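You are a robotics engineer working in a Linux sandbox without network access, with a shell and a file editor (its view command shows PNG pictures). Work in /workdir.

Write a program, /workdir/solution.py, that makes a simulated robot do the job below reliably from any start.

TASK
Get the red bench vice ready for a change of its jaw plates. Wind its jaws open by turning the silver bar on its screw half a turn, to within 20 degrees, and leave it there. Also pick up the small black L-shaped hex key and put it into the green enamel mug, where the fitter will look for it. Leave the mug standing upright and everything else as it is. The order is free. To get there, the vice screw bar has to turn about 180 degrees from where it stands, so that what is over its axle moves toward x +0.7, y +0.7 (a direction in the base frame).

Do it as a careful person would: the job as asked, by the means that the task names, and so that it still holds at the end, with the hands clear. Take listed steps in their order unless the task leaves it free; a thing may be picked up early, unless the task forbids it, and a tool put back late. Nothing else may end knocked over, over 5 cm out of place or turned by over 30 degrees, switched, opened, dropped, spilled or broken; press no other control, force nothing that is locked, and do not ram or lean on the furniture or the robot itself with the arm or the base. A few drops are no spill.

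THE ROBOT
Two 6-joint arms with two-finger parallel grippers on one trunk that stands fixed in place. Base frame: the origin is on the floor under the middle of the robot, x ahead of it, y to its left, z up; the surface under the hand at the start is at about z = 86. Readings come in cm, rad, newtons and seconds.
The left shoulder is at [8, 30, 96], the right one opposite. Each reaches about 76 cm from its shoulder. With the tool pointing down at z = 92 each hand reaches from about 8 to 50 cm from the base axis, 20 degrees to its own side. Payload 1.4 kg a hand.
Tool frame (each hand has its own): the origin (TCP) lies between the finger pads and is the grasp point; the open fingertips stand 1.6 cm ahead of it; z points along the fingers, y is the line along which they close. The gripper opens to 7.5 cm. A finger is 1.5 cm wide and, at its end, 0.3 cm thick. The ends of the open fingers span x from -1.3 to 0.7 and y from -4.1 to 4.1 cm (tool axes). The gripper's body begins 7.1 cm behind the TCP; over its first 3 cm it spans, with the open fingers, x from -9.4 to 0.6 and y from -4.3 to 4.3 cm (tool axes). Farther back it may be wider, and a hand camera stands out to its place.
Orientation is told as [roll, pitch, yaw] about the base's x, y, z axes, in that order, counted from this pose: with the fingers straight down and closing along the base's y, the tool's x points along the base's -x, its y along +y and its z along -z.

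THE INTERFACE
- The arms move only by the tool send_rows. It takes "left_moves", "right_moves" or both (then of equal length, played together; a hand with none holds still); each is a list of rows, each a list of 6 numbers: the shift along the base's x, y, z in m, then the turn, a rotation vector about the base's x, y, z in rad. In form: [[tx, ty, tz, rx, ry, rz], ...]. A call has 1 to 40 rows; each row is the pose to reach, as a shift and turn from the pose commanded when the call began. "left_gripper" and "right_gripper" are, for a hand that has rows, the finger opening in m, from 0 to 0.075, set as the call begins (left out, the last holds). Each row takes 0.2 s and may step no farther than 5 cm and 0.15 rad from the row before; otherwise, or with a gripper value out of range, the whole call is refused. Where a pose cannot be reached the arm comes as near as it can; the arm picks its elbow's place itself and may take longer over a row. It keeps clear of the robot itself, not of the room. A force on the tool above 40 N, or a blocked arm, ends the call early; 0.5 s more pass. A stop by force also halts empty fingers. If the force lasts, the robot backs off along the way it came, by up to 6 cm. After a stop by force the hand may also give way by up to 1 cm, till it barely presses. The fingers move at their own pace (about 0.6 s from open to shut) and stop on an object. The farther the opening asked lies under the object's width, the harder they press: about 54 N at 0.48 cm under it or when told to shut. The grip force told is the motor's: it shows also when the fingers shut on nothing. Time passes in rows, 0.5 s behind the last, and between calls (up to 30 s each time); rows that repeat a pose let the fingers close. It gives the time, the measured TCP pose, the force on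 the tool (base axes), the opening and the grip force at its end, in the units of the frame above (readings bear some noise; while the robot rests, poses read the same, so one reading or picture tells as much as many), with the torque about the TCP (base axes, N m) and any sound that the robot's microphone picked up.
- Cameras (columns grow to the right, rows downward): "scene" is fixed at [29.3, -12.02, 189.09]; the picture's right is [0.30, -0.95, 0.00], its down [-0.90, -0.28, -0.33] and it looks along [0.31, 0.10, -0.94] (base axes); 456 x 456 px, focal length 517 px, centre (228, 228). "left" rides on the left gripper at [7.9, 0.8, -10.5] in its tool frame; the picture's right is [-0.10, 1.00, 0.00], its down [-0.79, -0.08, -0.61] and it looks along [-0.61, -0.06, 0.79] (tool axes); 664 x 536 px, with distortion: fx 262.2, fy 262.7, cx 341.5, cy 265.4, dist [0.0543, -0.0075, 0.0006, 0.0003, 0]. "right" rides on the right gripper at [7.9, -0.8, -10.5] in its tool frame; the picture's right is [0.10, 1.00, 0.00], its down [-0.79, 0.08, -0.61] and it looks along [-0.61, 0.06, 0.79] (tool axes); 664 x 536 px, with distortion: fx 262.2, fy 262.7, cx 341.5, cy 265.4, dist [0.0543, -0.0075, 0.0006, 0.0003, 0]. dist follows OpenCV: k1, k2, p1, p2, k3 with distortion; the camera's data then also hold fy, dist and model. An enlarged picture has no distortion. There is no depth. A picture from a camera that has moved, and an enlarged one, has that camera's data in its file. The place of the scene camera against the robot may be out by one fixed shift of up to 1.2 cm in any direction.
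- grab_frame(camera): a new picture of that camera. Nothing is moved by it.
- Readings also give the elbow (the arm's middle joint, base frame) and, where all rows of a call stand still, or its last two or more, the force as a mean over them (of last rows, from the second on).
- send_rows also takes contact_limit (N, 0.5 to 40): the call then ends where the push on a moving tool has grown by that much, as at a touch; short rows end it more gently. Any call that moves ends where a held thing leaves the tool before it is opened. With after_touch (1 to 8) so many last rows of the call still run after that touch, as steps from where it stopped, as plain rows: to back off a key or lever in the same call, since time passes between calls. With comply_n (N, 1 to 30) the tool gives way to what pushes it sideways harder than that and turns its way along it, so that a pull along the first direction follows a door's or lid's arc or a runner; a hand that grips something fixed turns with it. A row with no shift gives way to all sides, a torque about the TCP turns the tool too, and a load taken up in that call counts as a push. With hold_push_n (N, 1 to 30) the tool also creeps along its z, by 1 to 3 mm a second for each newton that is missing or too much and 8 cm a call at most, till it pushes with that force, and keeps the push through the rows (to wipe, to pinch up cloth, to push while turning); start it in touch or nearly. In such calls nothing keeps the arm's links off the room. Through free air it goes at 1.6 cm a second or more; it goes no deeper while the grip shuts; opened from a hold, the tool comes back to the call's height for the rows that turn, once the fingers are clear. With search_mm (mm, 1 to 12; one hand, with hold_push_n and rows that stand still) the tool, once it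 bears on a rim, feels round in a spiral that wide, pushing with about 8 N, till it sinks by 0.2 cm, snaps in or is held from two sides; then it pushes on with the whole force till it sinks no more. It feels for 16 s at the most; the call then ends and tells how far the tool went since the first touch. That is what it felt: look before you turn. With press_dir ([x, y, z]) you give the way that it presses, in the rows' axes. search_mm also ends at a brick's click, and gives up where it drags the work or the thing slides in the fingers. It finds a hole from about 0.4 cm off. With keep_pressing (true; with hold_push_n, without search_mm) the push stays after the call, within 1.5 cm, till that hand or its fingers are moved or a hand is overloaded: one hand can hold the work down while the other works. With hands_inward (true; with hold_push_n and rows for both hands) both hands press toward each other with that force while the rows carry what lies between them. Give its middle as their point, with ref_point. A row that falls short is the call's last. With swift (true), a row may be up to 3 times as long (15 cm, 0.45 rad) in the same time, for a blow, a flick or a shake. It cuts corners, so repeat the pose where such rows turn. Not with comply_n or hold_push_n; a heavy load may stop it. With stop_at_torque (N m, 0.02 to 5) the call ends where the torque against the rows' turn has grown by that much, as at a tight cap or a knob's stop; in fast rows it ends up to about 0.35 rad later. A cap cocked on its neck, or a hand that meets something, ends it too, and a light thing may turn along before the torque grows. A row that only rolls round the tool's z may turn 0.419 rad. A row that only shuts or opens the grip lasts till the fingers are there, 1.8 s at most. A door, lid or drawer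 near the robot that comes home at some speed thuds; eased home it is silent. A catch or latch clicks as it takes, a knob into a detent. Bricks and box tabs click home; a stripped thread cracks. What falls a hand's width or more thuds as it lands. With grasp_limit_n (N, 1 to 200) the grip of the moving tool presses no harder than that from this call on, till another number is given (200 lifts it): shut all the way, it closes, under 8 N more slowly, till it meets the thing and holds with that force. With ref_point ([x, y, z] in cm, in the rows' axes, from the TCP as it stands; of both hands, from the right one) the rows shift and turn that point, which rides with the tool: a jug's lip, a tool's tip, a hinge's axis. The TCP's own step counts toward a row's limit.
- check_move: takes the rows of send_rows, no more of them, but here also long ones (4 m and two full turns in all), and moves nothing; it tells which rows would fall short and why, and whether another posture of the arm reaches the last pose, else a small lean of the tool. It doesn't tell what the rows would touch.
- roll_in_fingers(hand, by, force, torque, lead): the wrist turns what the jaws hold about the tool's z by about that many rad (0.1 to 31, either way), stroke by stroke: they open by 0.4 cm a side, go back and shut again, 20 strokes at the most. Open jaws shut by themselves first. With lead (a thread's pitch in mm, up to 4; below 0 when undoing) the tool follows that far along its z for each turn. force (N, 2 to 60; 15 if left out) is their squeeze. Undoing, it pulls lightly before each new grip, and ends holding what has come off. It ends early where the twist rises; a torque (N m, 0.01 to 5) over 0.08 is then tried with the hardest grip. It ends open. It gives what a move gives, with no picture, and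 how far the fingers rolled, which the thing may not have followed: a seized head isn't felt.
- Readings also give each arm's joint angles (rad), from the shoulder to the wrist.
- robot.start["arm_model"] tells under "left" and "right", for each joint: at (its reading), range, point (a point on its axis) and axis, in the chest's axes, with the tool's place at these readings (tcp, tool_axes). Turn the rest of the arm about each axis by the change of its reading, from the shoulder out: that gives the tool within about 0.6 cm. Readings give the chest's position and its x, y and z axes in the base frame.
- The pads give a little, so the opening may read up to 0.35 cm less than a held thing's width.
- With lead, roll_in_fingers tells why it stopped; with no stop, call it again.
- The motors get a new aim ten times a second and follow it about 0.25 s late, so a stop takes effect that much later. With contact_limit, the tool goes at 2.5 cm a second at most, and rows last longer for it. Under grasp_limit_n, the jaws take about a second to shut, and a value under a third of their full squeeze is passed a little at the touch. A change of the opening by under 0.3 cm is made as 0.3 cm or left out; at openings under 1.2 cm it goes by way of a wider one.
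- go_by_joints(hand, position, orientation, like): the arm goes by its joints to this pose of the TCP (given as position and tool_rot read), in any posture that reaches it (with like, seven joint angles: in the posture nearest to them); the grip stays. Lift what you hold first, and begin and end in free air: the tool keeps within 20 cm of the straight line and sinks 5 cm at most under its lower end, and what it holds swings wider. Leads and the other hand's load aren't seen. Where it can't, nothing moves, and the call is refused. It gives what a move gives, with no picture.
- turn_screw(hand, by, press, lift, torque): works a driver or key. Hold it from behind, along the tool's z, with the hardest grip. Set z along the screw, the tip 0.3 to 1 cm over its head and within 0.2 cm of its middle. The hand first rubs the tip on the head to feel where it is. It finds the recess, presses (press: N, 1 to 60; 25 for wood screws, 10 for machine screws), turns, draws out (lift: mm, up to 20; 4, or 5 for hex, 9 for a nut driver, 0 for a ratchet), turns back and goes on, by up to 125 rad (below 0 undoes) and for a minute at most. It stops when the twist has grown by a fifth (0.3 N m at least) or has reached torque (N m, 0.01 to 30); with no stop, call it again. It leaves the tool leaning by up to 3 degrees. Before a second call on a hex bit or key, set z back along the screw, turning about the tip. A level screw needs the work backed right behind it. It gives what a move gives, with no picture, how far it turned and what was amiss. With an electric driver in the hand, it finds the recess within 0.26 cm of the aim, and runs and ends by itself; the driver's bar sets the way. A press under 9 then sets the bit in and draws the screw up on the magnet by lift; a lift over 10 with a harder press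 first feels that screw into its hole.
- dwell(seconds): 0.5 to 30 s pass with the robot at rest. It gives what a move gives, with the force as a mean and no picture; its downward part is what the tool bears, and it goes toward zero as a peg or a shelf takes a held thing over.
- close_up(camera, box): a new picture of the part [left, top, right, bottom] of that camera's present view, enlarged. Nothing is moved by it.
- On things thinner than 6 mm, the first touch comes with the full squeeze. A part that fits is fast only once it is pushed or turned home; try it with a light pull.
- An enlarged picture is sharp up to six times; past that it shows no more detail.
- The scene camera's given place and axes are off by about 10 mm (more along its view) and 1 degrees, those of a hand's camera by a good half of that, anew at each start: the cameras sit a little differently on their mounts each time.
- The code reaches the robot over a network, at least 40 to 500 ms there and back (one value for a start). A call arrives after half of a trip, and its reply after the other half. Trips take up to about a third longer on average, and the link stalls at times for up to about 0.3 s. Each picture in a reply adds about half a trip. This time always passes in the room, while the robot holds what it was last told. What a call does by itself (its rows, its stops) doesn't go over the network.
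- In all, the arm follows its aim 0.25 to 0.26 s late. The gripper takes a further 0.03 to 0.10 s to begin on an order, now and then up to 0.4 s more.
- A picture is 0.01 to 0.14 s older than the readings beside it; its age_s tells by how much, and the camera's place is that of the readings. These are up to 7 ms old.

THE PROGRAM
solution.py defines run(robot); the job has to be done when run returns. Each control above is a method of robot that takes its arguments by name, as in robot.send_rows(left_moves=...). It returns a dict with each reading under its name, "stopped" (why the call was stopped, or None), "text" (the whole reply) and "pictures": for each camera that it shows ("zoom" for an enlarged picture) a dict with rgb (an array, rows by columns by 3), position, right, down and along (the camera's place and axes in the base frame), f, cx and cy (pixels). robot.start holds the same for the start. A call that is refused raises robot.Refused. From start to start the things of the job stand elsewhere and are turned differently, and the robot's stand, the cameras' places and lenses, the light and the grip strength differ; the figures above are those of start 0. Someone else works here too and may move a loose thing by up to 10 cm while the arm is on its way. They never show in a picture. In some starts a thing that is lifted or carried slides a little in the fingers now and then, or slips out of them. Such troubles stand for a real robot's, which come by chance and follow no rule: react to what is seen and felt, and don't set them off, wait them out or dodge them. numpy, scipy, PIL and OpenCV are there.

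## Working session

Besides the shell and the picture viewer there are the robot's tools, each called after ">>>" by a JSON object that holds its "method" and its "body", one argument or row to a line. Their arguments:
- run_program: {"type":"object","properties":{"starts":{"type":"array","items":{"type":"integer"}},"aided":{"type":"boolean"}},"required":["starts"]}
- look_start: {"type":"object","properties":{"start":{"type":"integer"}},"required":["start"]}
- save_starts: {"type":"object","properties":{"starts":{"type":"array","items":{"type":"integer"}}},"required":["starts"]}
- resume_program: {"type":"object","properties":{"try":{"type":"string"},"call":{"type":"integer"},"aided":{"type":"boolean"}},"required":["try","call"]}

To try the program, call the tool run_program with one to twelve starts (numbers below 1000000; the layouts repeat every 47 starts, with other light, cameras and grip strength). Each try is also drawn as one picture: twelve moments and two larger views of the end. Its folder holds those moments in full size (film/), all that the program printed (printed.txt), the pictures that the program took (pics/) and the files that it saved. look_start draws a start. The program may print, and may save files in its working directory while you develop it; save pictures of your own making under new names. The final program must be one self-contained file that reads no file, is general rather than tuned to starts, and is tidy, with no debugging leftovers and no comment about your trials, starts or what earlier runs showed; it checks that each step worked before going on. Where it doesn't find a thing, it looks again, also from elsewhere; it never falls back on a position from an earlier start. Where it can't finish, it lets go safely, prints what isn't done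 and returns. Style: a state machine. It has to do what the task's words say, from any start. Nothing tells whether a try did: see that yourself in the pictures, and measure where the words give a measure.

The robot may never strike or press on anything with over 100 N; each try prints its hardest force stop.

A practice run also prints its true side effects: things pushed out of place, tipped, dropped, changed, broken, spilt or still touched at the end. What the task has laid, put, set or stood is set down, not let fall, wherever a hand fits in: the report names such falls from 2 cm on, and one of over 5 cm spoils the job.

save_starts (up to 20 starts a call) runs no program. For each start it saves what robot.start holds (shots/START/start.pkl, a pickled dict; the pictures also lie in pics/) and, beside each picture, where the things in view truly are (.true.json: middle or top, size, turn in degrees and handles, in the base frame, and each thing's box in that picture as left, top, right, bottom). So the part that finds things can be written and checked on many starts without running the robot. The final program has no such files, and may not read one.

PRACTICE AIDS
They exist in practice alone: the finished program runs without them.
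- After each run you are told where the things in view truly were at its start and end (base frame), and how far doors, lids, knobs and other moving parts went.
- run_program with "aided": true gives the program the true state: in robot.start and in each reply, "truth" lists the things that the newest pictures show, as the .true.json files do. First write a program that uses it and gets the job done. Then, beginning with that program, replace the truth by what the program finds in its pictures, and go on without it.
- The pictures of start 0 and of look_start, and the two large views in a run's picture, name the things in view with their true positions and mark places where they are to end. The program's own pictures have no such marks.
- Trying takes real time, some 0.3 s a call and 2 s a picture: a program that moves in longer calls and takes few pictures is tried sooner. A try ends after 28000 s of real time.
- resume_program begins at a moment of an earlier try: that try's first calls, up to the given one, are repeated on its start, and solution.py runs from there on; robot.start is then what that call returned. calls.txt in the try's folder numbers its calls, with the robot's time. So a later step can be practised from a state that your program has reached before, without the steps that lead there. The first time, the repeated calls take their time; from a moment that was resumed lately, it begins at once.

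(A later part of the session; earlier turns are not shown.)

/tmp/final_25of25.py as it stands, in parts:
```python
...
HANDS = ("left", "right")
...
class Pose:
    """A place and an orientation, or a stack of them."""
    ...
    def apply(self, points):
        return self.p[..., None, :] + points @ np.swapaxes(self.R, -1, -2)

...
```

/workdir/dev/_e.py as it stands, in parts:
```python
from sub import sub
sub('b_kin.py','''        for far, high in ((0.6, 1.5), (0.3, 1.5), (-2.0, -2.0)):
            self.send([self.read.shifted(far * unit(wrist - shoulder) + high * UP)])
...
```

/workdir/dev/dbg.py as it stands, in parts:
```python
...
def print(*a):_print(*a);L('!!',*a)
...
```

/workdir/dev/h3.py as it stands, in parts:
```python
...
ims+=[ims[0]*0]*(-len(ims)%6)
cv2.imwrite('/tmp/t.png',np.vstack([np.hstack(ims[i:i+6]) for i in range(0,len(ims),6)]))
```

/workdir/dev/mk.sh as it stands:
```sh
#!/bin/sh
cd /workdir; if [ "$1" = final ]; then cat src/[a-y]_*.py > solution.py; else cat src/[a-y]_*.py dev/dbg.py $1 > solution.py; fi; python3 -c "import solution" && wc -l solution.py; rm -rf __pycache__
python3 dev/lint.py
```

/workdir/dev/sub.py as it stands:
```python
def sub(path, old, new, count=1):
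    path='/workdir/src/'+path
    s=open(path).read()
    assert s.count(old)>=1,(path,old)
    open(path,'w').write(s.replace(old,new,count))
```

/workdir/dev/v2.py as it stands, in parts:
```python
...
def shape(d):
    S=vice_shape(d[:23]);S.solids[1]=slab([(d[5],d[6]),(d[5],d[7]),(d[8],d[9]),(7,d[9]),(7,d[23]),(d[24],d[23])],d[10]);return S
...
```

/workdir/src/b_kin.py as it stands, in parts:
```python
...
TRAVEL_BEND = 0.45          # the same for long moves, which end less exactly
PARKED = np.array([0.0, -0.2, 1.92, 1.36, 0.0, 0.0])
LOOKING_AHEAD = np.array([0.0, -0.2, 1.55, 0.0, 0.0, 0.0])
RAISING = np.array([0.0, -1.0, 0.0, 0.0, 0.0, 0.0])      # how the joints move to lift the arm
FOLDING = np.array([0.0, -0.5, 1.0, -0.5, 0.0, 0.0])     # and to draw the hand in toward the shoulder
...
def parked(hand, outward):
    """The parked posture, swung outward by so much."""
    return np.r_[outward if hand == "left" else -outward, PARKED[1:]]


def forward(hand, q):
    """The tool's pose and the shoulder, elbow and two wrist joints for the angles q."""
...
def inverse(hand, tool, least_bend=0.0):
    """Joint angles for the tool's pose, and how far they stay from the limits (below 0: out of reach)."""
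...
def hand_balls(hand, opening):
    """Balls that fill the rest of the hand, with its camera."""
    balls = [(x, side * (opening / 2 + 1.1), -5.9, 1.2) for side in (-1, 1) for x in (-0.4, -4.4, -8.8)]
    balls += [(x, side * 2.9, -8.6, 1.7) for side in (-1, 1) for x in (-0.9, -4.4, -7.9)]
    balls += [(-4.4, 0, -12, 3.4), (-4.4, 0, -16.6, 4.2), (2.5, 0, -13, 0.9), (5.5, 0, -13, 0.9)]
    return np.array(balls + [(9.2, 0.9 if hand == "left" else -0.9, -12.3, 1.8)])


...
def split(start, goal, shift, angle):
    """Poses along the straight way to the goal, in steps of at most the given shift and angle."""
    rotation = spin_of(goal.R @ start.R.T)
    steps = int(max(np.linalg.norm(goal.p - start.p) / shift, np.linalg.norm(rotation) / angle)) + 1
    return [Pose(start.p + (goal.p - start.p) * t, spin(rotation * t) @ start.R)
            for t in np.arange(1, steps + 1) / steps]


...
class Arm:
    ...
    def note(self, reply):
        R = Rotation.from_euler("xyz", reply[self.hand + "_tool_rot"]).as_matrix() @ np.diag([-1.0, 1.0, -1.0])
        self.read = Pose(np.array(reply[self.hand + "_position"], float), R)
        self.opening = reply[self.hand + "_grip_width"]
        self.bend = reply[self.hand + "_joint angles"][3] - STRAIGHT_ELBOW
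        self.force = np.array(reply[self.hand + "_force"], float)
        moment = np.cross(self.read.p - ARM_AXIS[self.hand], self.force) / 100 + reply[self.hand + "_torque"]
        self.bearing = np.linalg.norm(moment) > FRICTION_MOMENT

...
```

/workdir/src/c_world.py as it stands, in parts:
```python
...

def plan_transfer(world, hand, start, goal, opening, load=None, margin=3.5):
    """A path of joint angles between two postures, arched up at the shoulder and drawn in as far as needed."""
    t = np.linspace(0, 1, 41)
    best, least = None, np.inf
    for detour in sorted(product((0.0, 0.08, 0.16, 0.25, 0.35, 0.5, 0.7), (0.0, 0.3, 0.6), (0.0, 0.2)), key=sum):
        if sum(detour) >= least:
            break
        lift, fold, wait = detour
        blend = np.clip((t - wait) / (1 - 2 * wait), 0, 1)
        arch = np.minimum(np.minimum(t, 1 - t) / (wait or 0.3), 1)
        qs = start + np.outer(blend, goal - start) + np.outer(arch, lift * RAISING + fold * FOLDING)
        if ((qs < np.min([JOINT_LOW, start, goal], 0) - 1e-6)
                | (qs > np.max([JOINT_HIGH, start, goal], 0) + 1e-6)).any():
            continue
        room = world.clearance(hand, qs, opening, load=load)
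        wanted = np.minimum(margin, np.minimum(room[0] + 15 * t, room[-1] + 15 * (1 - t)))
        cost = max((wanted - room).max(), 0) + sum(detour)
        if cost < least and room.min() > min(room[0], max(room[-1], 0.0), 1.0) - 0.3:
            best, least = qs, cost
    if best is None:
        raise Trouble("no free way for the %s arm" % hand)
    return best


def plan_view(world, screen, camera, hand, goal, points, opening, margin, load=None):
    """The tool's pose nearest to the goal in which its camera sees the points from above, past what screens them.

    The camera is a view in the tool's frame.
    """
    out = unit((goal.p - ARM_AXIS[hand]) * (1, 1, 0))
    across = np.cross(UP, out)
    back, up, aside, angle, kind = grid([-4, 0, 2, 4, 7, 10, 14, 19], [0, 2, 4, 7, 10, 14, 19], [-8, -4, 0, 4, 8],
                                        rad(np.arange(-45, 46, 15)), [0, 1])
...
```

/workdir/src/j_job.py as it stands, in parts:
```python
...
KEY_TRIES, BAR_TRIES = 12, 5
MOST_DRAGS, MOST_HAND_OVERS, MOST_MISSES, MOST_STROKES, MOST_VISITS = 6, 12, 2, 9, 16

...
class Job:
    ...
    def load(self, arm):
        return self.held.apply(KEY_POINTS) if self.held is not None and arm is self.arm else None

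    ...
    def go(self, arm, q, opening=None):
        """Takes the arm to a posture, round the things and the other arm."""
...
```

```bash
cd /workdir/dev && cp ../src/c_world.py /tmp/c_world_old.py && python3 - <<'EOF'
from sub import sub
sub('b_kin.py','''PARKED = np.array(''','''MOST_FOLD = 2.2             # a detour that folds the elbow beyond this angle brings the hand up to the shoulder
PARKED = np.array(''')
sub('c_world.py','''        qs = start + np.outer(blend, goal - start) + np.outer(arch, lift * RAISING + fold * FOLDING)
''','''        qs = start + np.outer(blend, goal - start) + np.outer(arch * lift, RAISING)
        qs += np.outer(arch * np.clip(MOST_FOLD - qs[:, 2], 0, fold), FOLDING)
''')
sub('j_job.py','MOST_VISITS = 6, 12, 2, 9, 16','MOST_VISITS = 9, 12, 2, 9, 16')
EOF
grep -n "def load" -A8 aid.py | head -14; cat > z30.py <<'EOF'
exec(open('/workdir/dev/S.py').read())
import pickle,re,os
np.set_printoptions(precision=2,suppress=True,linewidth=200)
src=open('/tmp/c_world_old.py').read()
exec(src[src.index('def plan_transfer'):src.index('def plan_view')].replace('def plan_transfer','def old_transfer'))
def qof(h,r):
    R=Rotation.from_euler('xyz',r[h+'_tool_rot']).as_matrix()@np.diag([-1.,1,-1]);return inverse(h,Pose(np.array(r[h+'_position'],float),R))[0]
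def selfgap(h,qs):
    b=hand_balls(h,0);c=forward(h,qs)[0].apply(b[:,:3]);return (np.linalg.norm(c-forward(h,qs)[1][0][:,None],axis=-1)-b[:,3]).min()
n=lost=gain=chg=0;go=[];gn=[]
for d in sorted(glob.glob('/workdir/runs/0[45]*_start*')):
    if d.split('/')[-1]<'046' or not os.path.exists(d+'/mv.pkl'):continue
    MV=pickle.load(open(d+'/mv.pkl','rb'));ws={int(re.findall(r'world(\d+)',f)[0]):f for f in glob.glob(d+'/world*.pkl')}
    for c,f in ws.items():
        w=load(f)
        if w.vice is None:continue
        m=[m for m in MV if m[0]<=c][-1]
        for h in HANDS:
            q=qof(h,m[2])
            if np.abs(q-PARKED)[1:].max()<.1:continue
            out=[]
            for fn in (old_transfer,plan_transfer):
                try:out.append(fn(w,h,q,parked(h,0),m[2][h+'_grip_width'],None,4.0))
                except Trouble:out.append(None)
            n+=1
            if out[1] is None and out[0] is not None:lost+=1;print('lost',d,c,q)
            elif out[0] is None and out[1] is not None:gain+=1
            elif out[0] is None:print('none',d[-12:],c,q)
            else:
                chg+=np.abs(out[0]-out[1]).max()>1e-6;go.append(selfgap(h,out[0]));gn.append(selfgap(h,out[1]))
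print(n,'lost',lost,'gained',gain,'changed',chg);print('least gaps old',np.sort(go)[:8],'new',np.sort(gn)[:8])
print('gap at the stop',selfgap('right',np.array([[.19,-.52,2.44,.93,.15,-.2]])))
EOF
timeout 560 python3 z30.py | tail -20
```

```text
68:def load(f): return unplain(pickle.load(open(f,'rb')))
683 lost 0 gained 0 changed 58
least gaps old [2.84 3.08 3.08 3.1  3.13 3.14 3.15 3.17] new [5.65 9.01 9.16 9.17 9.22 9.23 9.24 9.25]
gap at the stop 5.738605636690692
```

```bash
cd /workdir && dev/mk.sh final && diff /tmp/final_25of25.py solution.py
```

```text
2129 solution.py
long lines 0
104a105
> MOST_FOLD = 2.2             # a detour that folds the elbow beyond this angle brings the hand up to the shoulder
476c477,478
<         qs = start + np.outer(blend, goal - start) + np.outer(arch, lift * RAISING + fold * FOLDING)
---
>         qs = start + np.outer(blend, goal - start) + np.outer(arch * lift, RAISING)
>         qs += np.outer(arch * np.clip(MOST_FOLD - qs[:, 2], 0, fold), FOLDING)
1621c1623
< MOST_DRAGS, MOST_HAND_OVERS, MOST_MISSES, MOST_STROKES, MOST_VISITS = 6, 12, 2, 9, 16
---
> MOST_DRAGS, MOST_HAND_OVERS, MOST_MISSES, MOST_STROKES, MOST_VISITS = 9, 12, 2, 9, 16
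```

>>> {"method": "run_program", "body": {
  "starts": [212,213,214,215,216,217,218,219,220,221,222,253]
}}

```text
start 212: the program ran to its end; ended at 281 s after 109 calls; force stops 0; side effects: none; picture: runs/058_start212/film.png
truly, at the start (base frame, cm): vice screw bar middle [42.0, 20.0, 90.6], turned to 0.0 degrees (shut 0.0, open 200.0); hex key middle [53.2, -0.9, 87.0], turned -6.0 degrees; mug top [67.2, 13.3, 86.4], turned -102.0 degrees; vice jaw middle [49.5, 20.0, 93.0], slid to 0.0 (shut 0.0, open 8.0); swarf-coated parallel middle [56.5, -53.0, 87.2], turned -94.0 degrees; hardness sample middle [53.2, -1.0, 86.7], turned 0.0 degrees; shop rag middle [69.5, -17.0, 86.3], its own corners [[64.0, -25.4, 86.1], [64.6, -25.4, 86.3], [64.6, -25.1, 86.4], [64.1, -24.7, 86.6]], 27% lying open; swarf-coated parallel middle [63.5, -53.0, 87.2], turned -86.0 degrees; enamel mug middle [66.9, 11.8, 90.0], turned -102.0 degrees; drills drawer middle [66.8, 0.0, 73.1], slid to 0.0 (shut 0.0, open 41.6)
truly, at the end (base frame, cm): vice screw bar middle [41.7, 20.0, 90.6], turned to 179.6 degrees (shut 0.0, open 200.0); hex key middle [67.7, 14.5, 90.2], turned -50.0 degrees; mug top [67.2, 13.3, 86.4], turned -102.0 degrees; vice jaw middle [49.2, 20.0, 93.0], slid to 0.3 (shut 0.0, open 8.0); swarf-coated parallel middle [56.5, -53.0, 87.2], turned -94.0 degrees; hardness sample middle [53.2, -1.0, 86.7], turned 0.0 degrees
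truly, parts that move: vice screw bar turns from 0 (shut) to 200 (open) degrees: 0 at the start, 0 to 179.6 on the way, 179.6 at the end; vice jaw slides from 0 (shut) to 80 (open) mm: 0 at the start, 0 to 3 on the way, 3 at the end; drills drawer slides from 0 (shut) to 416 (open) mm: 0 at the start, 0 to 0 on the way, 0 at the end
Done: the key is in the mug and the bar has turned 179 degrees.

start 213: the program ran to its end; ended at 216 s after 115 calls; force stops 0; side effects: none; picture: runs/058_start213/film.png
truly, at the start (base frame, cm): vice screw bar middle [40.3, -19.1, 90.6], turned to 0.0 degrees (shut 0.0, open 200.0); hex key middle [42.9, -51.3, 87.0], turned -51.0 degrees; mug top [61.7, -49.1, 86.4], turned 173.0 degrees; hardness sample middle [42.9, -51.3, 86.7], turned -45.0 degrees; vice jaw middle [45.6, -24.4, 93.0], slid to 0.0 (shut 0.0, open 8.0); drills drawer middle [43.7, -50.7, 73.1], slid to 0.0 (shut 0.0, open 41.6); enamel mug middle [60.2, -48.9, 90.0], turned 173.0 degrees; shop rag middle [33.6, -64.7, 86.3], its own corners [[23.7, -66.7, 86.1], [24.2, -67.1, 86.3], [24.4, -66.9, 86.4], [24.3, -66.3, 86.6]], 27% lying open; hardened punch middle [76.1, -54.9, 88.5], turned -45.0 degrees
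truly, at the end (base frame, cm): vice screw bar middle [40.1, -18.9, 90.6], turned to 180.3 degrees (shut 0.0, open 200.0); hex key middle [61.3, -47.7, 90.7], turned -37.0 degrees; mug top [61.7, -49.0, 86.4], turned 173.0 degrees; vice jaw middle [45.4, -24.2, 93.0], slid to 0.3 (shut 0.0, open 8.0); hardness sample middle [42.9, -51.3, 86.7], turned -45.0 degrees; shop rag middle [33.6, -64.7, 86.3], its own corners [[23.7, -66.7, 86.1], [24.2, -67.1, 86.3], [24.4, -66.9, 86.4], [24.3, -66.3, 86.6]], 27% lying open; drills drawer middle [43.7, -50.7, 73.1], slid to 0.0 (shut 0.0, open 41.6); enamel mug middle [60.2, -48.8, 90.0], turned 173.0 degrees
truly, parts that move: vice screw bar turns from 0 (shut) to 200 (open) degrees: 0 at the start, 0 to 180.3 on the way, 180.3 at the end; vice jaw slides from 0 (shut) to 80 (open) mm: 0 at the start, 0 to 3 on the way, 3 at the end; drills drawer slides from 0 (shut) to 416 (open) mm: 0 at the start, 0 to 0 on the way, 0 at the end
Done: the key is in the mug and the bar has turned 179 degrees.

start 214: the program ran to its end; ended at 379 s after 131 calls; force stops 0; side effects: none; picture: runs/058_start214/film.png
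truly, at the start (base frame, cm): vice screw bar middle [47.4, -2.1, 90.6], turned to 0.0 degrees (shut 0.0, open 200.0); hex key middle [67.8, 1.5, 87.0], turned 39.0 degrees; mug top [66.0, 26.2, 86.4], turned -92.0 degrees; enamel mug middle [66.0, 24.7, 90.0], turned -92.0 degrees; vice jaw middle [52.6, 3.2, 93.0], slid to 0.0 (shut 0.0, open 8.0); hardened punch middle [71.4, 34.6, 88.5], turned 45.0 degrees; hardness sample middle [67.9, 1.4, 86.7], turned 45.0 degrees
truly, at the end (base frame, cm): vice screw bar middle [47.2, -2.3, 90.6], turned to 180.4 degrees (shut 0.0, open 200.0); hex key middle [64.9, 26.6, 90.4], turned -85.0 degrees; mug top [66.0, 26.2, 86.4], turned -92.0 degrees; vice jaw middle [52.4, 2.9, 93.0], slid to 0.3 (shut 0.0, open 8.0); enamel mug middle [66.0, 24.7, 90.0], turned -92.0 degrees
truly, parts that move: vice screw bar turns from 0 (shut) to 200 (open) degrees: 0 at the start, 0 to 180.4 on the way, 180.4 at the end; vice jaw slides from 0 (shut) to 80 (open) mm: 0 at the start, 0 to 3 on the way, 3 at the end; drills drawer slides from 0 (shut) to 416 (open) mm: 0 at the start, 0 to 0 on the way, 0 at the end
Done: the key is in the mug and the bar has turned 182 degrees.

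start 215: the program ran to its end; ended at 291 s after 114 calls; force stops 0; side effects: none; picture: runs/058_start215/film.png
truly, at the start (base frame, cm): vice screw bar middle [42.0, 20.0, 90.6], turned to 0.0 degrees (shut 0.0, open 200.0); hex key middle [54.6, -0.9, 87.0], turned -6.0 degrees; mug top [80.1, 8.5, 86.4], turned 92.0 degrees; vice jaw middle [49.5, 20.0, 93.0], slid to 0.0 (shut 0.0, open 8.0); swarf-coated parallel middle [56.5, -53.0, 87.2], turned -94.0 degrees; shop rag middle [69.5, -17.0, 86.3], its own corners [[64.0, -25.4, 86.1], [64.6, -25.4, 86.3], [64.6, -25.1, 86.4], [64.1, -24.7, 86.6]], 27% lying open; hardness sample middle [54.6, -1.0, 86.7], turned 0.0 degrees; swarf-coated parallel middle [63.5, -53.0, 87.2], turned -86.0 degrees; drills drawer middle [66.8, 0.0, 73.1], slid to 0.0 (shut 0.0, open 41.6)
truly, at the end (base frame, cm): vice screw bar middle [41.7, 20.0, 90.6], turned to 176.6 degrees (shut 0.0, open 200.0); hex key middle [78.4, 8.7, 90.8], turned 51.0 degrees; mug top [80.0, 8.6, 86.4], turned 92.0 degrees; vice jaw middle [49.2, 20.0, 93.0], slid to 0.29 (shut 0.0, open 8.0); swarf-coated parallel middle [56.5, -53.0, 87.2], turned -94.0 degrees; hardness sample middle [54.6, -1.0, 86.7], turned 0.0 degrees
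truly, parts that move: vice screw bar turns from 0 (shut) to 200 (open) degrees: 0 at the start, 0 to 176.6 on the way, 176.6 at the end; vice jaw slides from 0 (shut) to 80 (open) mm: 0 at the start, 0 to 2.9 on the way, 2.9 at the end; drills drawer slides from 0 (shut) to 416 (open) mm: 0 at the start, 0 to 0 on the way, 0 at the end
Done: the key is in the mug and the bar has turned 180 degrees.

start 216: the program ran to its end; ended at 306 s after 115 calls; force stops 0; side effects: none; picture: runs/058_start216/film.png
truly, at the start (base frame, cm): vice screw bar middle [42.0, 10.0, 90.6], turned to 0.0 degrees (shut 0.0, open 200.0); hex key middle [50.7, -10.9, 87.0], turned -6.0 degrees; mug top [74.3, -5.9, 86.4], turned 149.0 degrees; hardness sample middle [50.7, -11.0, 86.7], turned 0.0 degrees; vice jaw middle [49.5, 10.0, 93.0], slid to 0.0 (shut 0.0, open 8.0); shop rag middle [69.5, -27.0, 86.3], its own corners [[64.0, -35.4, 86.1], [64.6, -35.4, 86.3], [64.6, -35.1, 86.4], [64.1, -34.7, 86.6]], 27% lying open; swarf-coated parallel middle [56.5, -63.0, 87.2], turned -94.0 degrees; drills drawer middle [66.8, -10.0, 73.1], slid to 0.0 (shut 0.0, open 41.6); swarf-coated parallel middle [63.5, -63.0, 87.2], turned -86.0 degrees; hardened punch middle [76.7, 10.0, 88.5], turned 0.0 degrees; enamel mug middle [73.0, -5.1, 90.0], turned 149.0 degrees
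truly, at the end (base frame, cm): vice screw bar middle [41.7, 10.0, 90.6], turned to 178.2 degrees (shut 0.0, open 200.0); hex key middle [73.0, -5.5, 91.1], turned 45.0 degrees; mug top [74.3, -5.9, 86.4], turned 149.0 degrees; vice jaw middle [49.2, 10.0, 93.0], slid to 0.3 (shut 0.0, open 8.0); hardness sample middle [50.7, -11.0, 86.7], turned 0.0 degrees
truly, parts that move: vice screw bar turns from 0 (shut) to 200 (open) degrees: 0 at the start, 0 to 178.2 on the way, 178.2 at the end; vice jaw slides from 0 (shut) to 80 (open) mm: 0 at the start, 0 to 3 on the way, 3 at the end; drills drawer slides from 0 (shut) to 416 (open) mm: 0 at the start, 0 to 0 on the way, 0 at the end
Done: the key is in the mug and the bar has turned 178 degrees.

start 217: the program ran to its end; ended at 197 s after 118 calls; force stops 0; side effects: none; picture: runs/058_start217/film.png
truly, at the start (base frame, cm): vice screw bar middle [50.0, -13.0, 90.6], turned to 0.0 degrees (shut 0.0, open 200.0); hex key middle [62.7, 4.0, 87.0], turned 84.0 degrees; mug top [47.9, 13.4, 86.4], turned -128.0 degrees; hardened punch middle [41.8, 30.0, 88.5], turned 90.0 degrees; enamel mug middle [47.0, 12.2, 90.0], turned -128.0 degrees; vice jaw middle [50.0, -5.5, 93.0], slid to 0.0 (shut 0.0, open 8.0); hardness sample middle [62.8, 4.0, 86.7], turned 90.0 degrees; drills drawer middle [70.0, 11.8, 73.1], slid to 0.0 (shut 0.0, open 41.6)
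truly, at the end (base frame, cm): vice screw bar middle [50.0, -13.3, 90.6], turned to 182.0 degrees (shut 0.0, open 200.0); hex key middle [48.9, 13.9, 90.4], turned -100.0 degrees; mug top [47.9, 13.5, 86.4], turned -128.0 degrees; hardened punch middle [41.8, 30.0, 88.5], turned 90.0 degrees; enamel mug middle [47.0, 12.3, 90.0], turned -128.0 degrees; vice jaw middle [50.0, -5.8, 93.0], slid to 0.3 (shut 0.0, open 8.0)
truly, parts that move: vice screw bar turns from 0 (shut) to 200 (open) degrees: 0 at the start, 0 to 182 on the way, 182 at the end; vice jaw slides from 0 (shut) to 80 (open) mm: 0 at the start, 0 to 3 on the way, 3 at the end; drills drawer slides from 0 (shut) to 416 (open) mm: 0 at the start, 0 to 0 on the way, 0 at the end
Done: the key is in the mug and the bar has turned 179 degrees.

start 218: the program ran to its end; ended at 215 s after 112 calls; force stops 0; side effects: none; picture: runs/058_start218/film.png
truly, at the start (base frame, cm): vice screw bar middle [50.0, -13.0, 90.6], turned to 0.0 degrees (shut 0.0, open 200.0); hex key middle [65.3, 4.0, 87.0], turned 84.0 degrees; mug top [62.7, 27.9, 86.4], turned 162.0 degrees; hardened punch middle [44.4, 30.0, 88.5], turned 90.0 degrees; enamel mug middle [61.3, 28.4, 90.0], turned 162.0 degrees; vice jaw middle [50.0, -5.5, 93.0], slid to 0.0 (shut 0.0, open 8.0); hardness sample middle [65.4, 4.0, 86.7], turned 90.0 degrees; drills drawer middle [70.0, 11.8, 73.1], slid to 0.0 (shut 0.0, open 41.6)
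truly, at the end (base frame, cm): vice screw bar middle [50.0, -13.3, 90.6], turned to 178.8 degrees (shut 0.0, open 200.0); hex key middle [64.8, 29.8, 90.1], turned 18.0 degrees; mug top [62.7, 27.9, 86.4], turned 162.0 degrees; hardened punch middle [44.4, 30.0, 88.5], turned 90.0 degrees; vice jaw middle [50.0, -5.8, 93.0], slid to 0.3 (shut 0.0, open 8.0); enamel mug middle [61.3, 28.4, 90.0], turned 162.0 degrees
truly, parts that move: vice screw bar turns from 0 (shut) to 200 (open) degrees: 0 at the start, 0 to 178.8 on the way, 178.8 at the end; vice jaw slides from 0 (shut) to 80 (open) mm: 0 at the start, 0 to 3 on the way, 3 at the end; drills drawer slides from 0 (shut) to 416 (open) mm: 0 at the start, 0 to 0 on the way, 0 at the end
Done: the key is in the mug and the bar has turned 181 degrees.

start 219: the program ran to its end; ended at 256 s after 122 calls; force stops 0; side effects: none; picture: runs/058_start219/film.png
truly, at the start (base frame, cm): vice screw bar middle [42.0, 10.0, 90.6], turned to 0.0 degrees (shut 0.0, open 200.0); hex key middle [59.0, -3.4, 87.0], turned -6.0 degrees; mug top [74.2, -6.4, 86.4], turned -6.0 degrees; vice jaw middle [49.5, 10.0, 93.0], slid to 0.0 (shut 0.0, open 8.0); shop rag middle [69.5, -27.0, 86.3], its own corners [[64.0, -35.4, 86.1], [64.6, -35.4, 86.3], [64.6, -35.1, 86.4], [64.1, -34.7, 86.6]], 27% lying open; hardness sample middle [59.0, -3.5, 86.7], turned 0.0 degrees; drills drawer middle [66.8, -10.0, 73.1], slid to 0.0 (shut 0.0, open 41.6); swarf-coated parallel middle [63.5, -63.0, 87.2], turned -86.0 degrees; enamel mug middle [75.7, -6.6, 90.0], turned -6.0 degrees
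truly, at the end (base frame, cm): vice screw bar middle [41.7, 10.0, 90.6], turned to 183.7 degrees (shut 0.0, open 200.0); mug top [74.2, -6.4, 86.4], turned -6.0 degrees; vice jaw middle [49.2, 10.0, 93.0], slid to 0.31 (shut 0.0, open 8.0)
truly, parts that move: vice screw bar turns from 0 (shut) to 200 (open) degrees: 0 at the start, 0 to 183.7 on the way, 183.7 at the end; vice jaw slides from 0 (shut) to 80 (open) mm: 0 at the start, 0 to 3.1 on the way, 3.1 at the end; drills drawer slides from 0 (shut) to 416 (open) mm: 0 at the start, 0 to 0 on the way, 0 at the end
Done: the key is in the mug and the bar has turned 183 degrees.

start 220: the program ran to its end; ended at 283 s after 129 calls; force stops 0; side effects: none; picture: runs/058_start220/film.png
truly, at the start (base frame, cm): vice screw bar middle [47.0, 10.0, 90.6], turned to 0.0 degrees (shut 0.0, open 200.0); hex key middle [58.3, -10.9, 87.0], turned -6.0 degrees; mug top [73.6, 1.3, 86.4], turned -141.0 degrees; vice jaw middle [54.5, 10.0, 93.0], slid to 0.0 (shut 0.0, open 8.0); hardness sample middle [58.3, -11.0, 86.7], turned 0.0 degrees; shop rag middle [74.5, -27.0, 86.3], its own corners [[69.0, -35.4, 86.1], [69.6, -35.4, 86.3], [69.6, -35.1, 86.4], [69.1, -34.7, 86.6]], 27% lying open; swarf-coated parallel middle [61.5, -63.0, 87.2], turned -94.0 degrees; drills drawer middle [71.8, -10.0, 73.1], slid to 0.0 (shut 0.0, open 41.6); swarf-coated parallel middle [68.5, -63.0, 87.2], turned -86.0 degrees; enamel mug middle [72.4, 0.4, 90.0], turned -141.0 degrees
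truly, at the end (base frame, cm): vice screw bar middle [46.7, 10.0, 90.6], turned to 182.7 degrees (shut 0.0, open 200.0); hex key middle [74.7, 1.6, 90.5], turned 144.0 degrees; mug top [73.6, 1.3, 86.4], turned -141.0 degrees; vice jaw middle [54.2, 10.0, 93.0], slid to 0.3 (shut 0.0, open 8.0); hardness sample middle [58.3, -11.0, 86.7], turned 0.0 degrees
truly, parts that move: vice screw bar turns from 0 (shut) to 200 (open) degrees: 0 at the start, 0 to 182.7 on the way, 182.7 at the end; vice jaw slides from 0 (shut) to 80 (open) mm: 0 at the start, 0 to 3 on the way, 3 at the end; drills drawer slides from 0 (shut) to 416 (open) mm: 0 at the start, 0 to 0 on the way, 0 at the end
Done: the key is in the mug and the bar has turned 181 degrees.

start 221: the program ran to its end; ended at 267 s after 113 calls; force stops 0; side effects: none; picture: runs/058_start221/film.png
truly, at the start (base frame, cm): vice screw bar middle [42.0, 10.0, 90.6], turned to 0.0 degrees (shut 0.0, open 200.0); hex key middle [59.0, -6.9, 87.0], turned -6.0 degrees; mug top [73.9, 2.6, 86.4], turned 92.0 degrees; vice jaw middle [49.5, 10.0, 93.0], slid to 0.0 (shut 0.0, open 8.0); shop rag middle [69.5, -27.0, 86.3], its own corners [[64.0, -35.4, 86.1], [64.6, -35.4, 86.3], [64.6, -35.1, 86.4], [64.1, -34.7, 86.6]], 27% lying open; hardness sample middle [59.0, -7.0, 86.7], turned 0.0 degrees; swarf-coated parallel middle [56.5, -63.0, 87.2], turned -94.0 degrees; drills drawer middle [66.8, -10.0, 73.1], slid to 0.0 (shut 0.0, open 41.6); swarf-coated parallel middle [63.5, -63.0, 87.2], turned -86.0 degrees; enamel mug middle [73.9, 4.1, 90.0], turned 92.0 degrees
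truly, at the end (base frame, cm): vice screw bar middle [41.7, 10.0, 90.6], turned to 182.3 degrees (shut 0.0, open 200.0); hex key middle [72.4, 4.5, 90.9], turned -7.0 degrees; mug top [73.9, 2.6, 86.4], turned 92.0 degrees; vice jaw middle [49.2, 10.0, 93.0], slid to 0.3 (shut 0.0, open 8.0); hardness sample middle [59.0, -7.0, 86.7], turned 0.0 degrees
truly, parts that move: vice screw bar turns from 0 (shut) to 200 (open) degrees: 0 at the start, 0 to 182.3 on the way, 182.3 at the end; vice jaw slides from 0 (shut) to 80 (open) mm: 0 at the start, 0 to 3 on the way, 3 at the end; drills drawer slides from 0 (shut) to 416 (open) mm: 0 at the start, 0 to 0 on the way, 0 at the end
Done: the key is in the mug and the bar has turned 182 degrees.

start 222: the program ran to its end; ended at 280 s after 140 calls; force stops 0; side effects: none; picture: runs/058_start222/film.png
truly, at the start (base frame, cm): vice screw bar middle [47.0, 20.0, 90.6], turned to 0.0 degrees (shut 0.0, open 200.0); hex key middle [56.4, -0.9, 87.0], turned -6.0 degrees; mug top [72.0, 3.1, 86.4], turned -120.0 degrees; vice jaw middle [54.5, 20.0, 93.0], slid to 0.0 (shut 0.0, open 8.0); swarf-coated parallel middle [61.5, -53.0, 87.2], turned -94.0 degrees; hardness sample middle [56.4, -1.0, 86.7], turned 0.0 degrees; shop rag middle [74.5, -17.0, 86.3], its own corners [[69.0, -25.4, 86.1], [69.6, -25.4, 86.3], [69.6, -25.1, 86.4], [69.1, -24.7, 86.6]], 27% lying open; swarf-coated parallel middle [68.5, -53.0, 87.2], turned -86.0 degrees
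truly, at the end (base frame, cm): vice screw bar middle [46.7, 20.0, 90.6], turned to 178.3 degrees (shut 0.0, open 200.0); hex key middle [70.3, 4.7, 90.9], turned 6.0 degrees; mug top [72.0, 3.1, 86.4], turned -120.0 degrees; vice jaw middle [54.2, 20.0, 93.0], slid to 0.3 (shut 0.0, open 8.0); hardness sample middle [56.4, -1.0, 86.7], turned 0.0 degrees
truly, parts that move: vice screw bar turns from 0 (shut) to 200 (open) degrees: 0 at the start, 0 to 178.3 on the way, 178.3 at the end; vice jaw slides from 0 (shut) to 80 (open) mm: 0 at the start, 0 to 3 on the way, 3 at the end; drills drawer slides from 0 (shut) to 416 (open) mm: 0 at the start, 0 to 0 on the way, 0 at the end
INSERT_KEY: the left hand did not get to its place
Done: the key is in the mug and the bar has turned 182 degrees.

start 253: the program ran to its end; ended at 256 s after 120 calls; force stops 0; side effects: none; picture: runs/058_start253/film.png
truly, at the start (base frame, cm): vice screw bar middle [42.0, 15.0, 90.6], turned to 0.0 degrees (shut 0.0, open 200.0); hex key middle [62.3, -5.9, 87.0], turned -6.0 degrees; mug top [77.8, -3.5, 86.4], turned -13.0 degrees; vice jaw middle [49.5, 15.0, 93.0], slid to 0.0 (shut 0.0, open 8.0); shop rag middle [69.5, -22.0, 86.3], its own corners [[64.0, -30.4, 86.1], [64.6, -30.4, 86.3], [64.6, -30.1, 86.4], [64.1, -29.7, 86.6]], 27% lying open; swarf-coated parallel middle [56.5, -58.0, 87.2], turned -94.0 degrees; hardness sample middle [62.3, -6.0, 86.7], turned 0.0 degrees; swarf-coated parallel middle [63.5, -58.0, 87.2], turned -86.0 degrees; drills drawer middle [66.8, -5.0, 73.1], slid to 0.0 (shut 0.0, open 41.6)
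truly, at the end (base frame, cm): vice screw bar middle [41.7, 15.0, 90.6], turned to 178.9 degrees (shut 0.0, open 200.0); hex key middle [78.3, -3.4, 90.0], turned 132.0 degrees; mug top [77.8, -3.5, 86.4], turned -13.0 degrees; vice jaw middle [49.2, 15.0, 93.0], slid to 0.3 (shut 0.0, open 8.0); swarf-coated parallel middle [56.5, -58.0, 87.2], turned -94.0 degrees
truly, parts that move: vice screw bar turns from 0 (shut) to 200 (open) degrees: 0 at the start, 0 to 178.9 on the way, 178.9 at the end; vice jaw slides from 0 (shut) to 80 (open) mm: 0 at the start, 0 to 3 on the way, 3 at the end; drills drawer slides from 0 (shut) to 416 (open) mm: 0 at the start, 0 to 0 on the way, 0 at the end
Done: the key is in the mug and the bar has turned 179 degrees.
```

```bash
cd /workdir/runs && python3 - <<'EOF'
import cv2,numpy as np,glob
cells=[]
for d in sorted(glob.glob('058_start*')):
    im=cv2.imread(sorted(glob.glob(d+'/pics/*_zoom.png'))[-1]);h=im.shape[0];im=im[h//6:-h//6,h//6:-h//6]
    im=cv2.resize(im,(180,180),interpolation=cv2.INTER_AREA);im=np.clip(im*1.25,0,255).astype('u1');cv2.putText(im,d[-3:],(3,14),0,.5,(0,255,255),1);cells.append(im)
g=np.vstack([np.hstack(cells[i:i+4]) for i in (0,4,8)])
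e=cv2.imread(sorted(glob.glob('058_start219/film/*'))[-1]);e=cv2.resize(e,(int(540*e.shape[1]/e.shape[0]),540),interpolation=cv2.INTER_CUBIC)
cv2.imwrite('/tmp/t.png',np.hstack([g,e]))
EOF
cmp 058_start219/solution.py ../solution.py && echo same; grep -c -E "pickle|imwrite|truth|[^_]open\(" ../solution.py
```

```text
same
0
```

View /tmp/t.png

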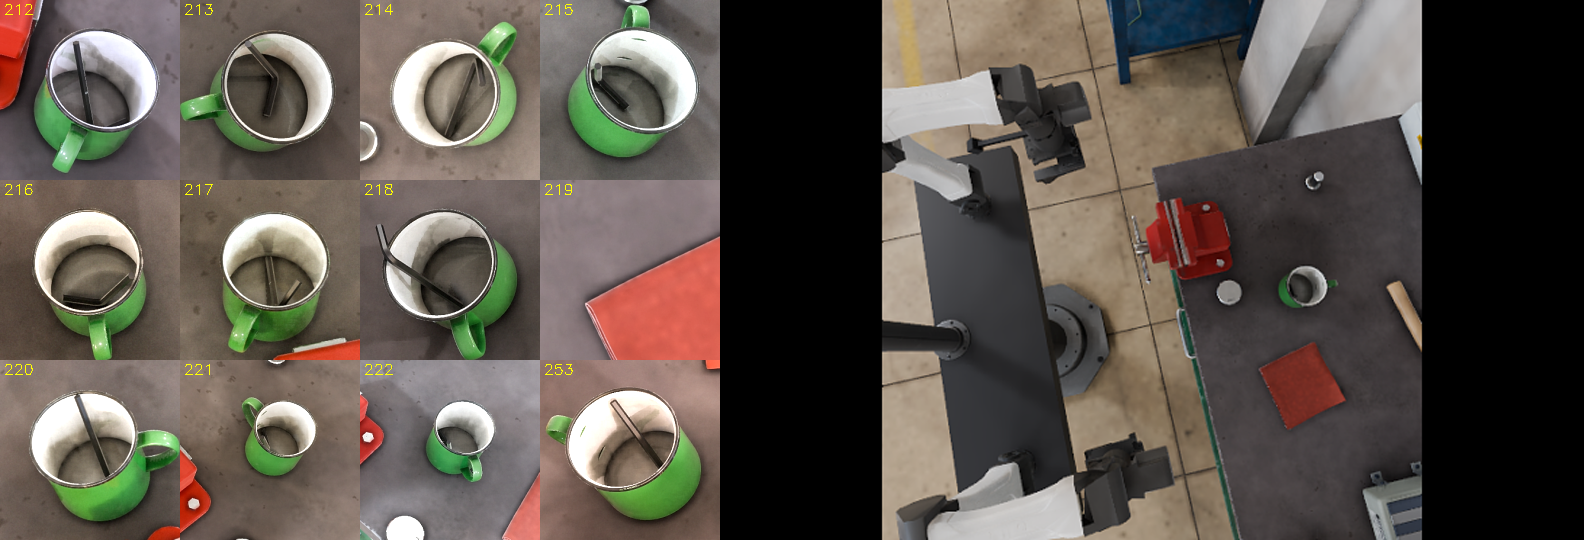

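```bash
cd /workdir/runs/058_start219 && python3 - <<'EOF'
import cv2,numpy as np,glob,os
fs=sorted(glob.glob('pics/*.png'));i=max(k for k,f in enumerate(fs) if 'scene' in f)
sel=[fs[i-1],fs[i+2]];print(sel)
cells=[]
for f in sel:
    im=cv2.imread(f)
    if 'zoom' in f:h=im.shape[0];im=im[h//5:-h//5,h//5:-h//5]
    im=cv2.resize(im,(int(380*im.shape[1]/im.shape[0]),380),interpolation=cv2.INTER_AREA);cells.append(np.clip(im*1.25,0,255).astype('u1'))
cv2.imwrite('/tmp/t.png',np.hstack(cells))
EOF
```

```text
['pics/065_right.png', 'pics/075_zoom.png']
```

View /tmp/t.png

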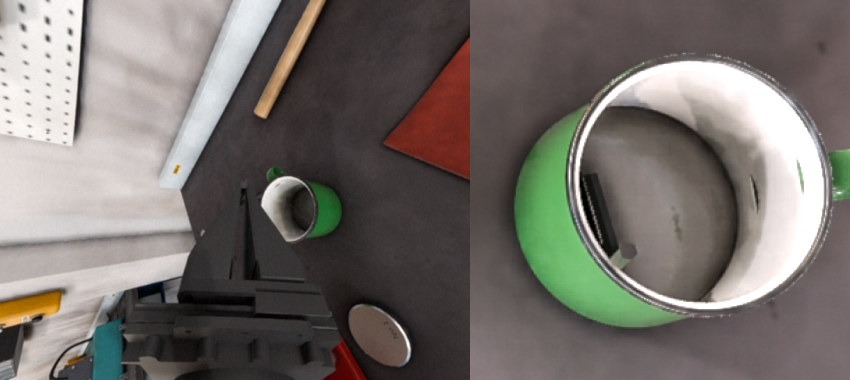

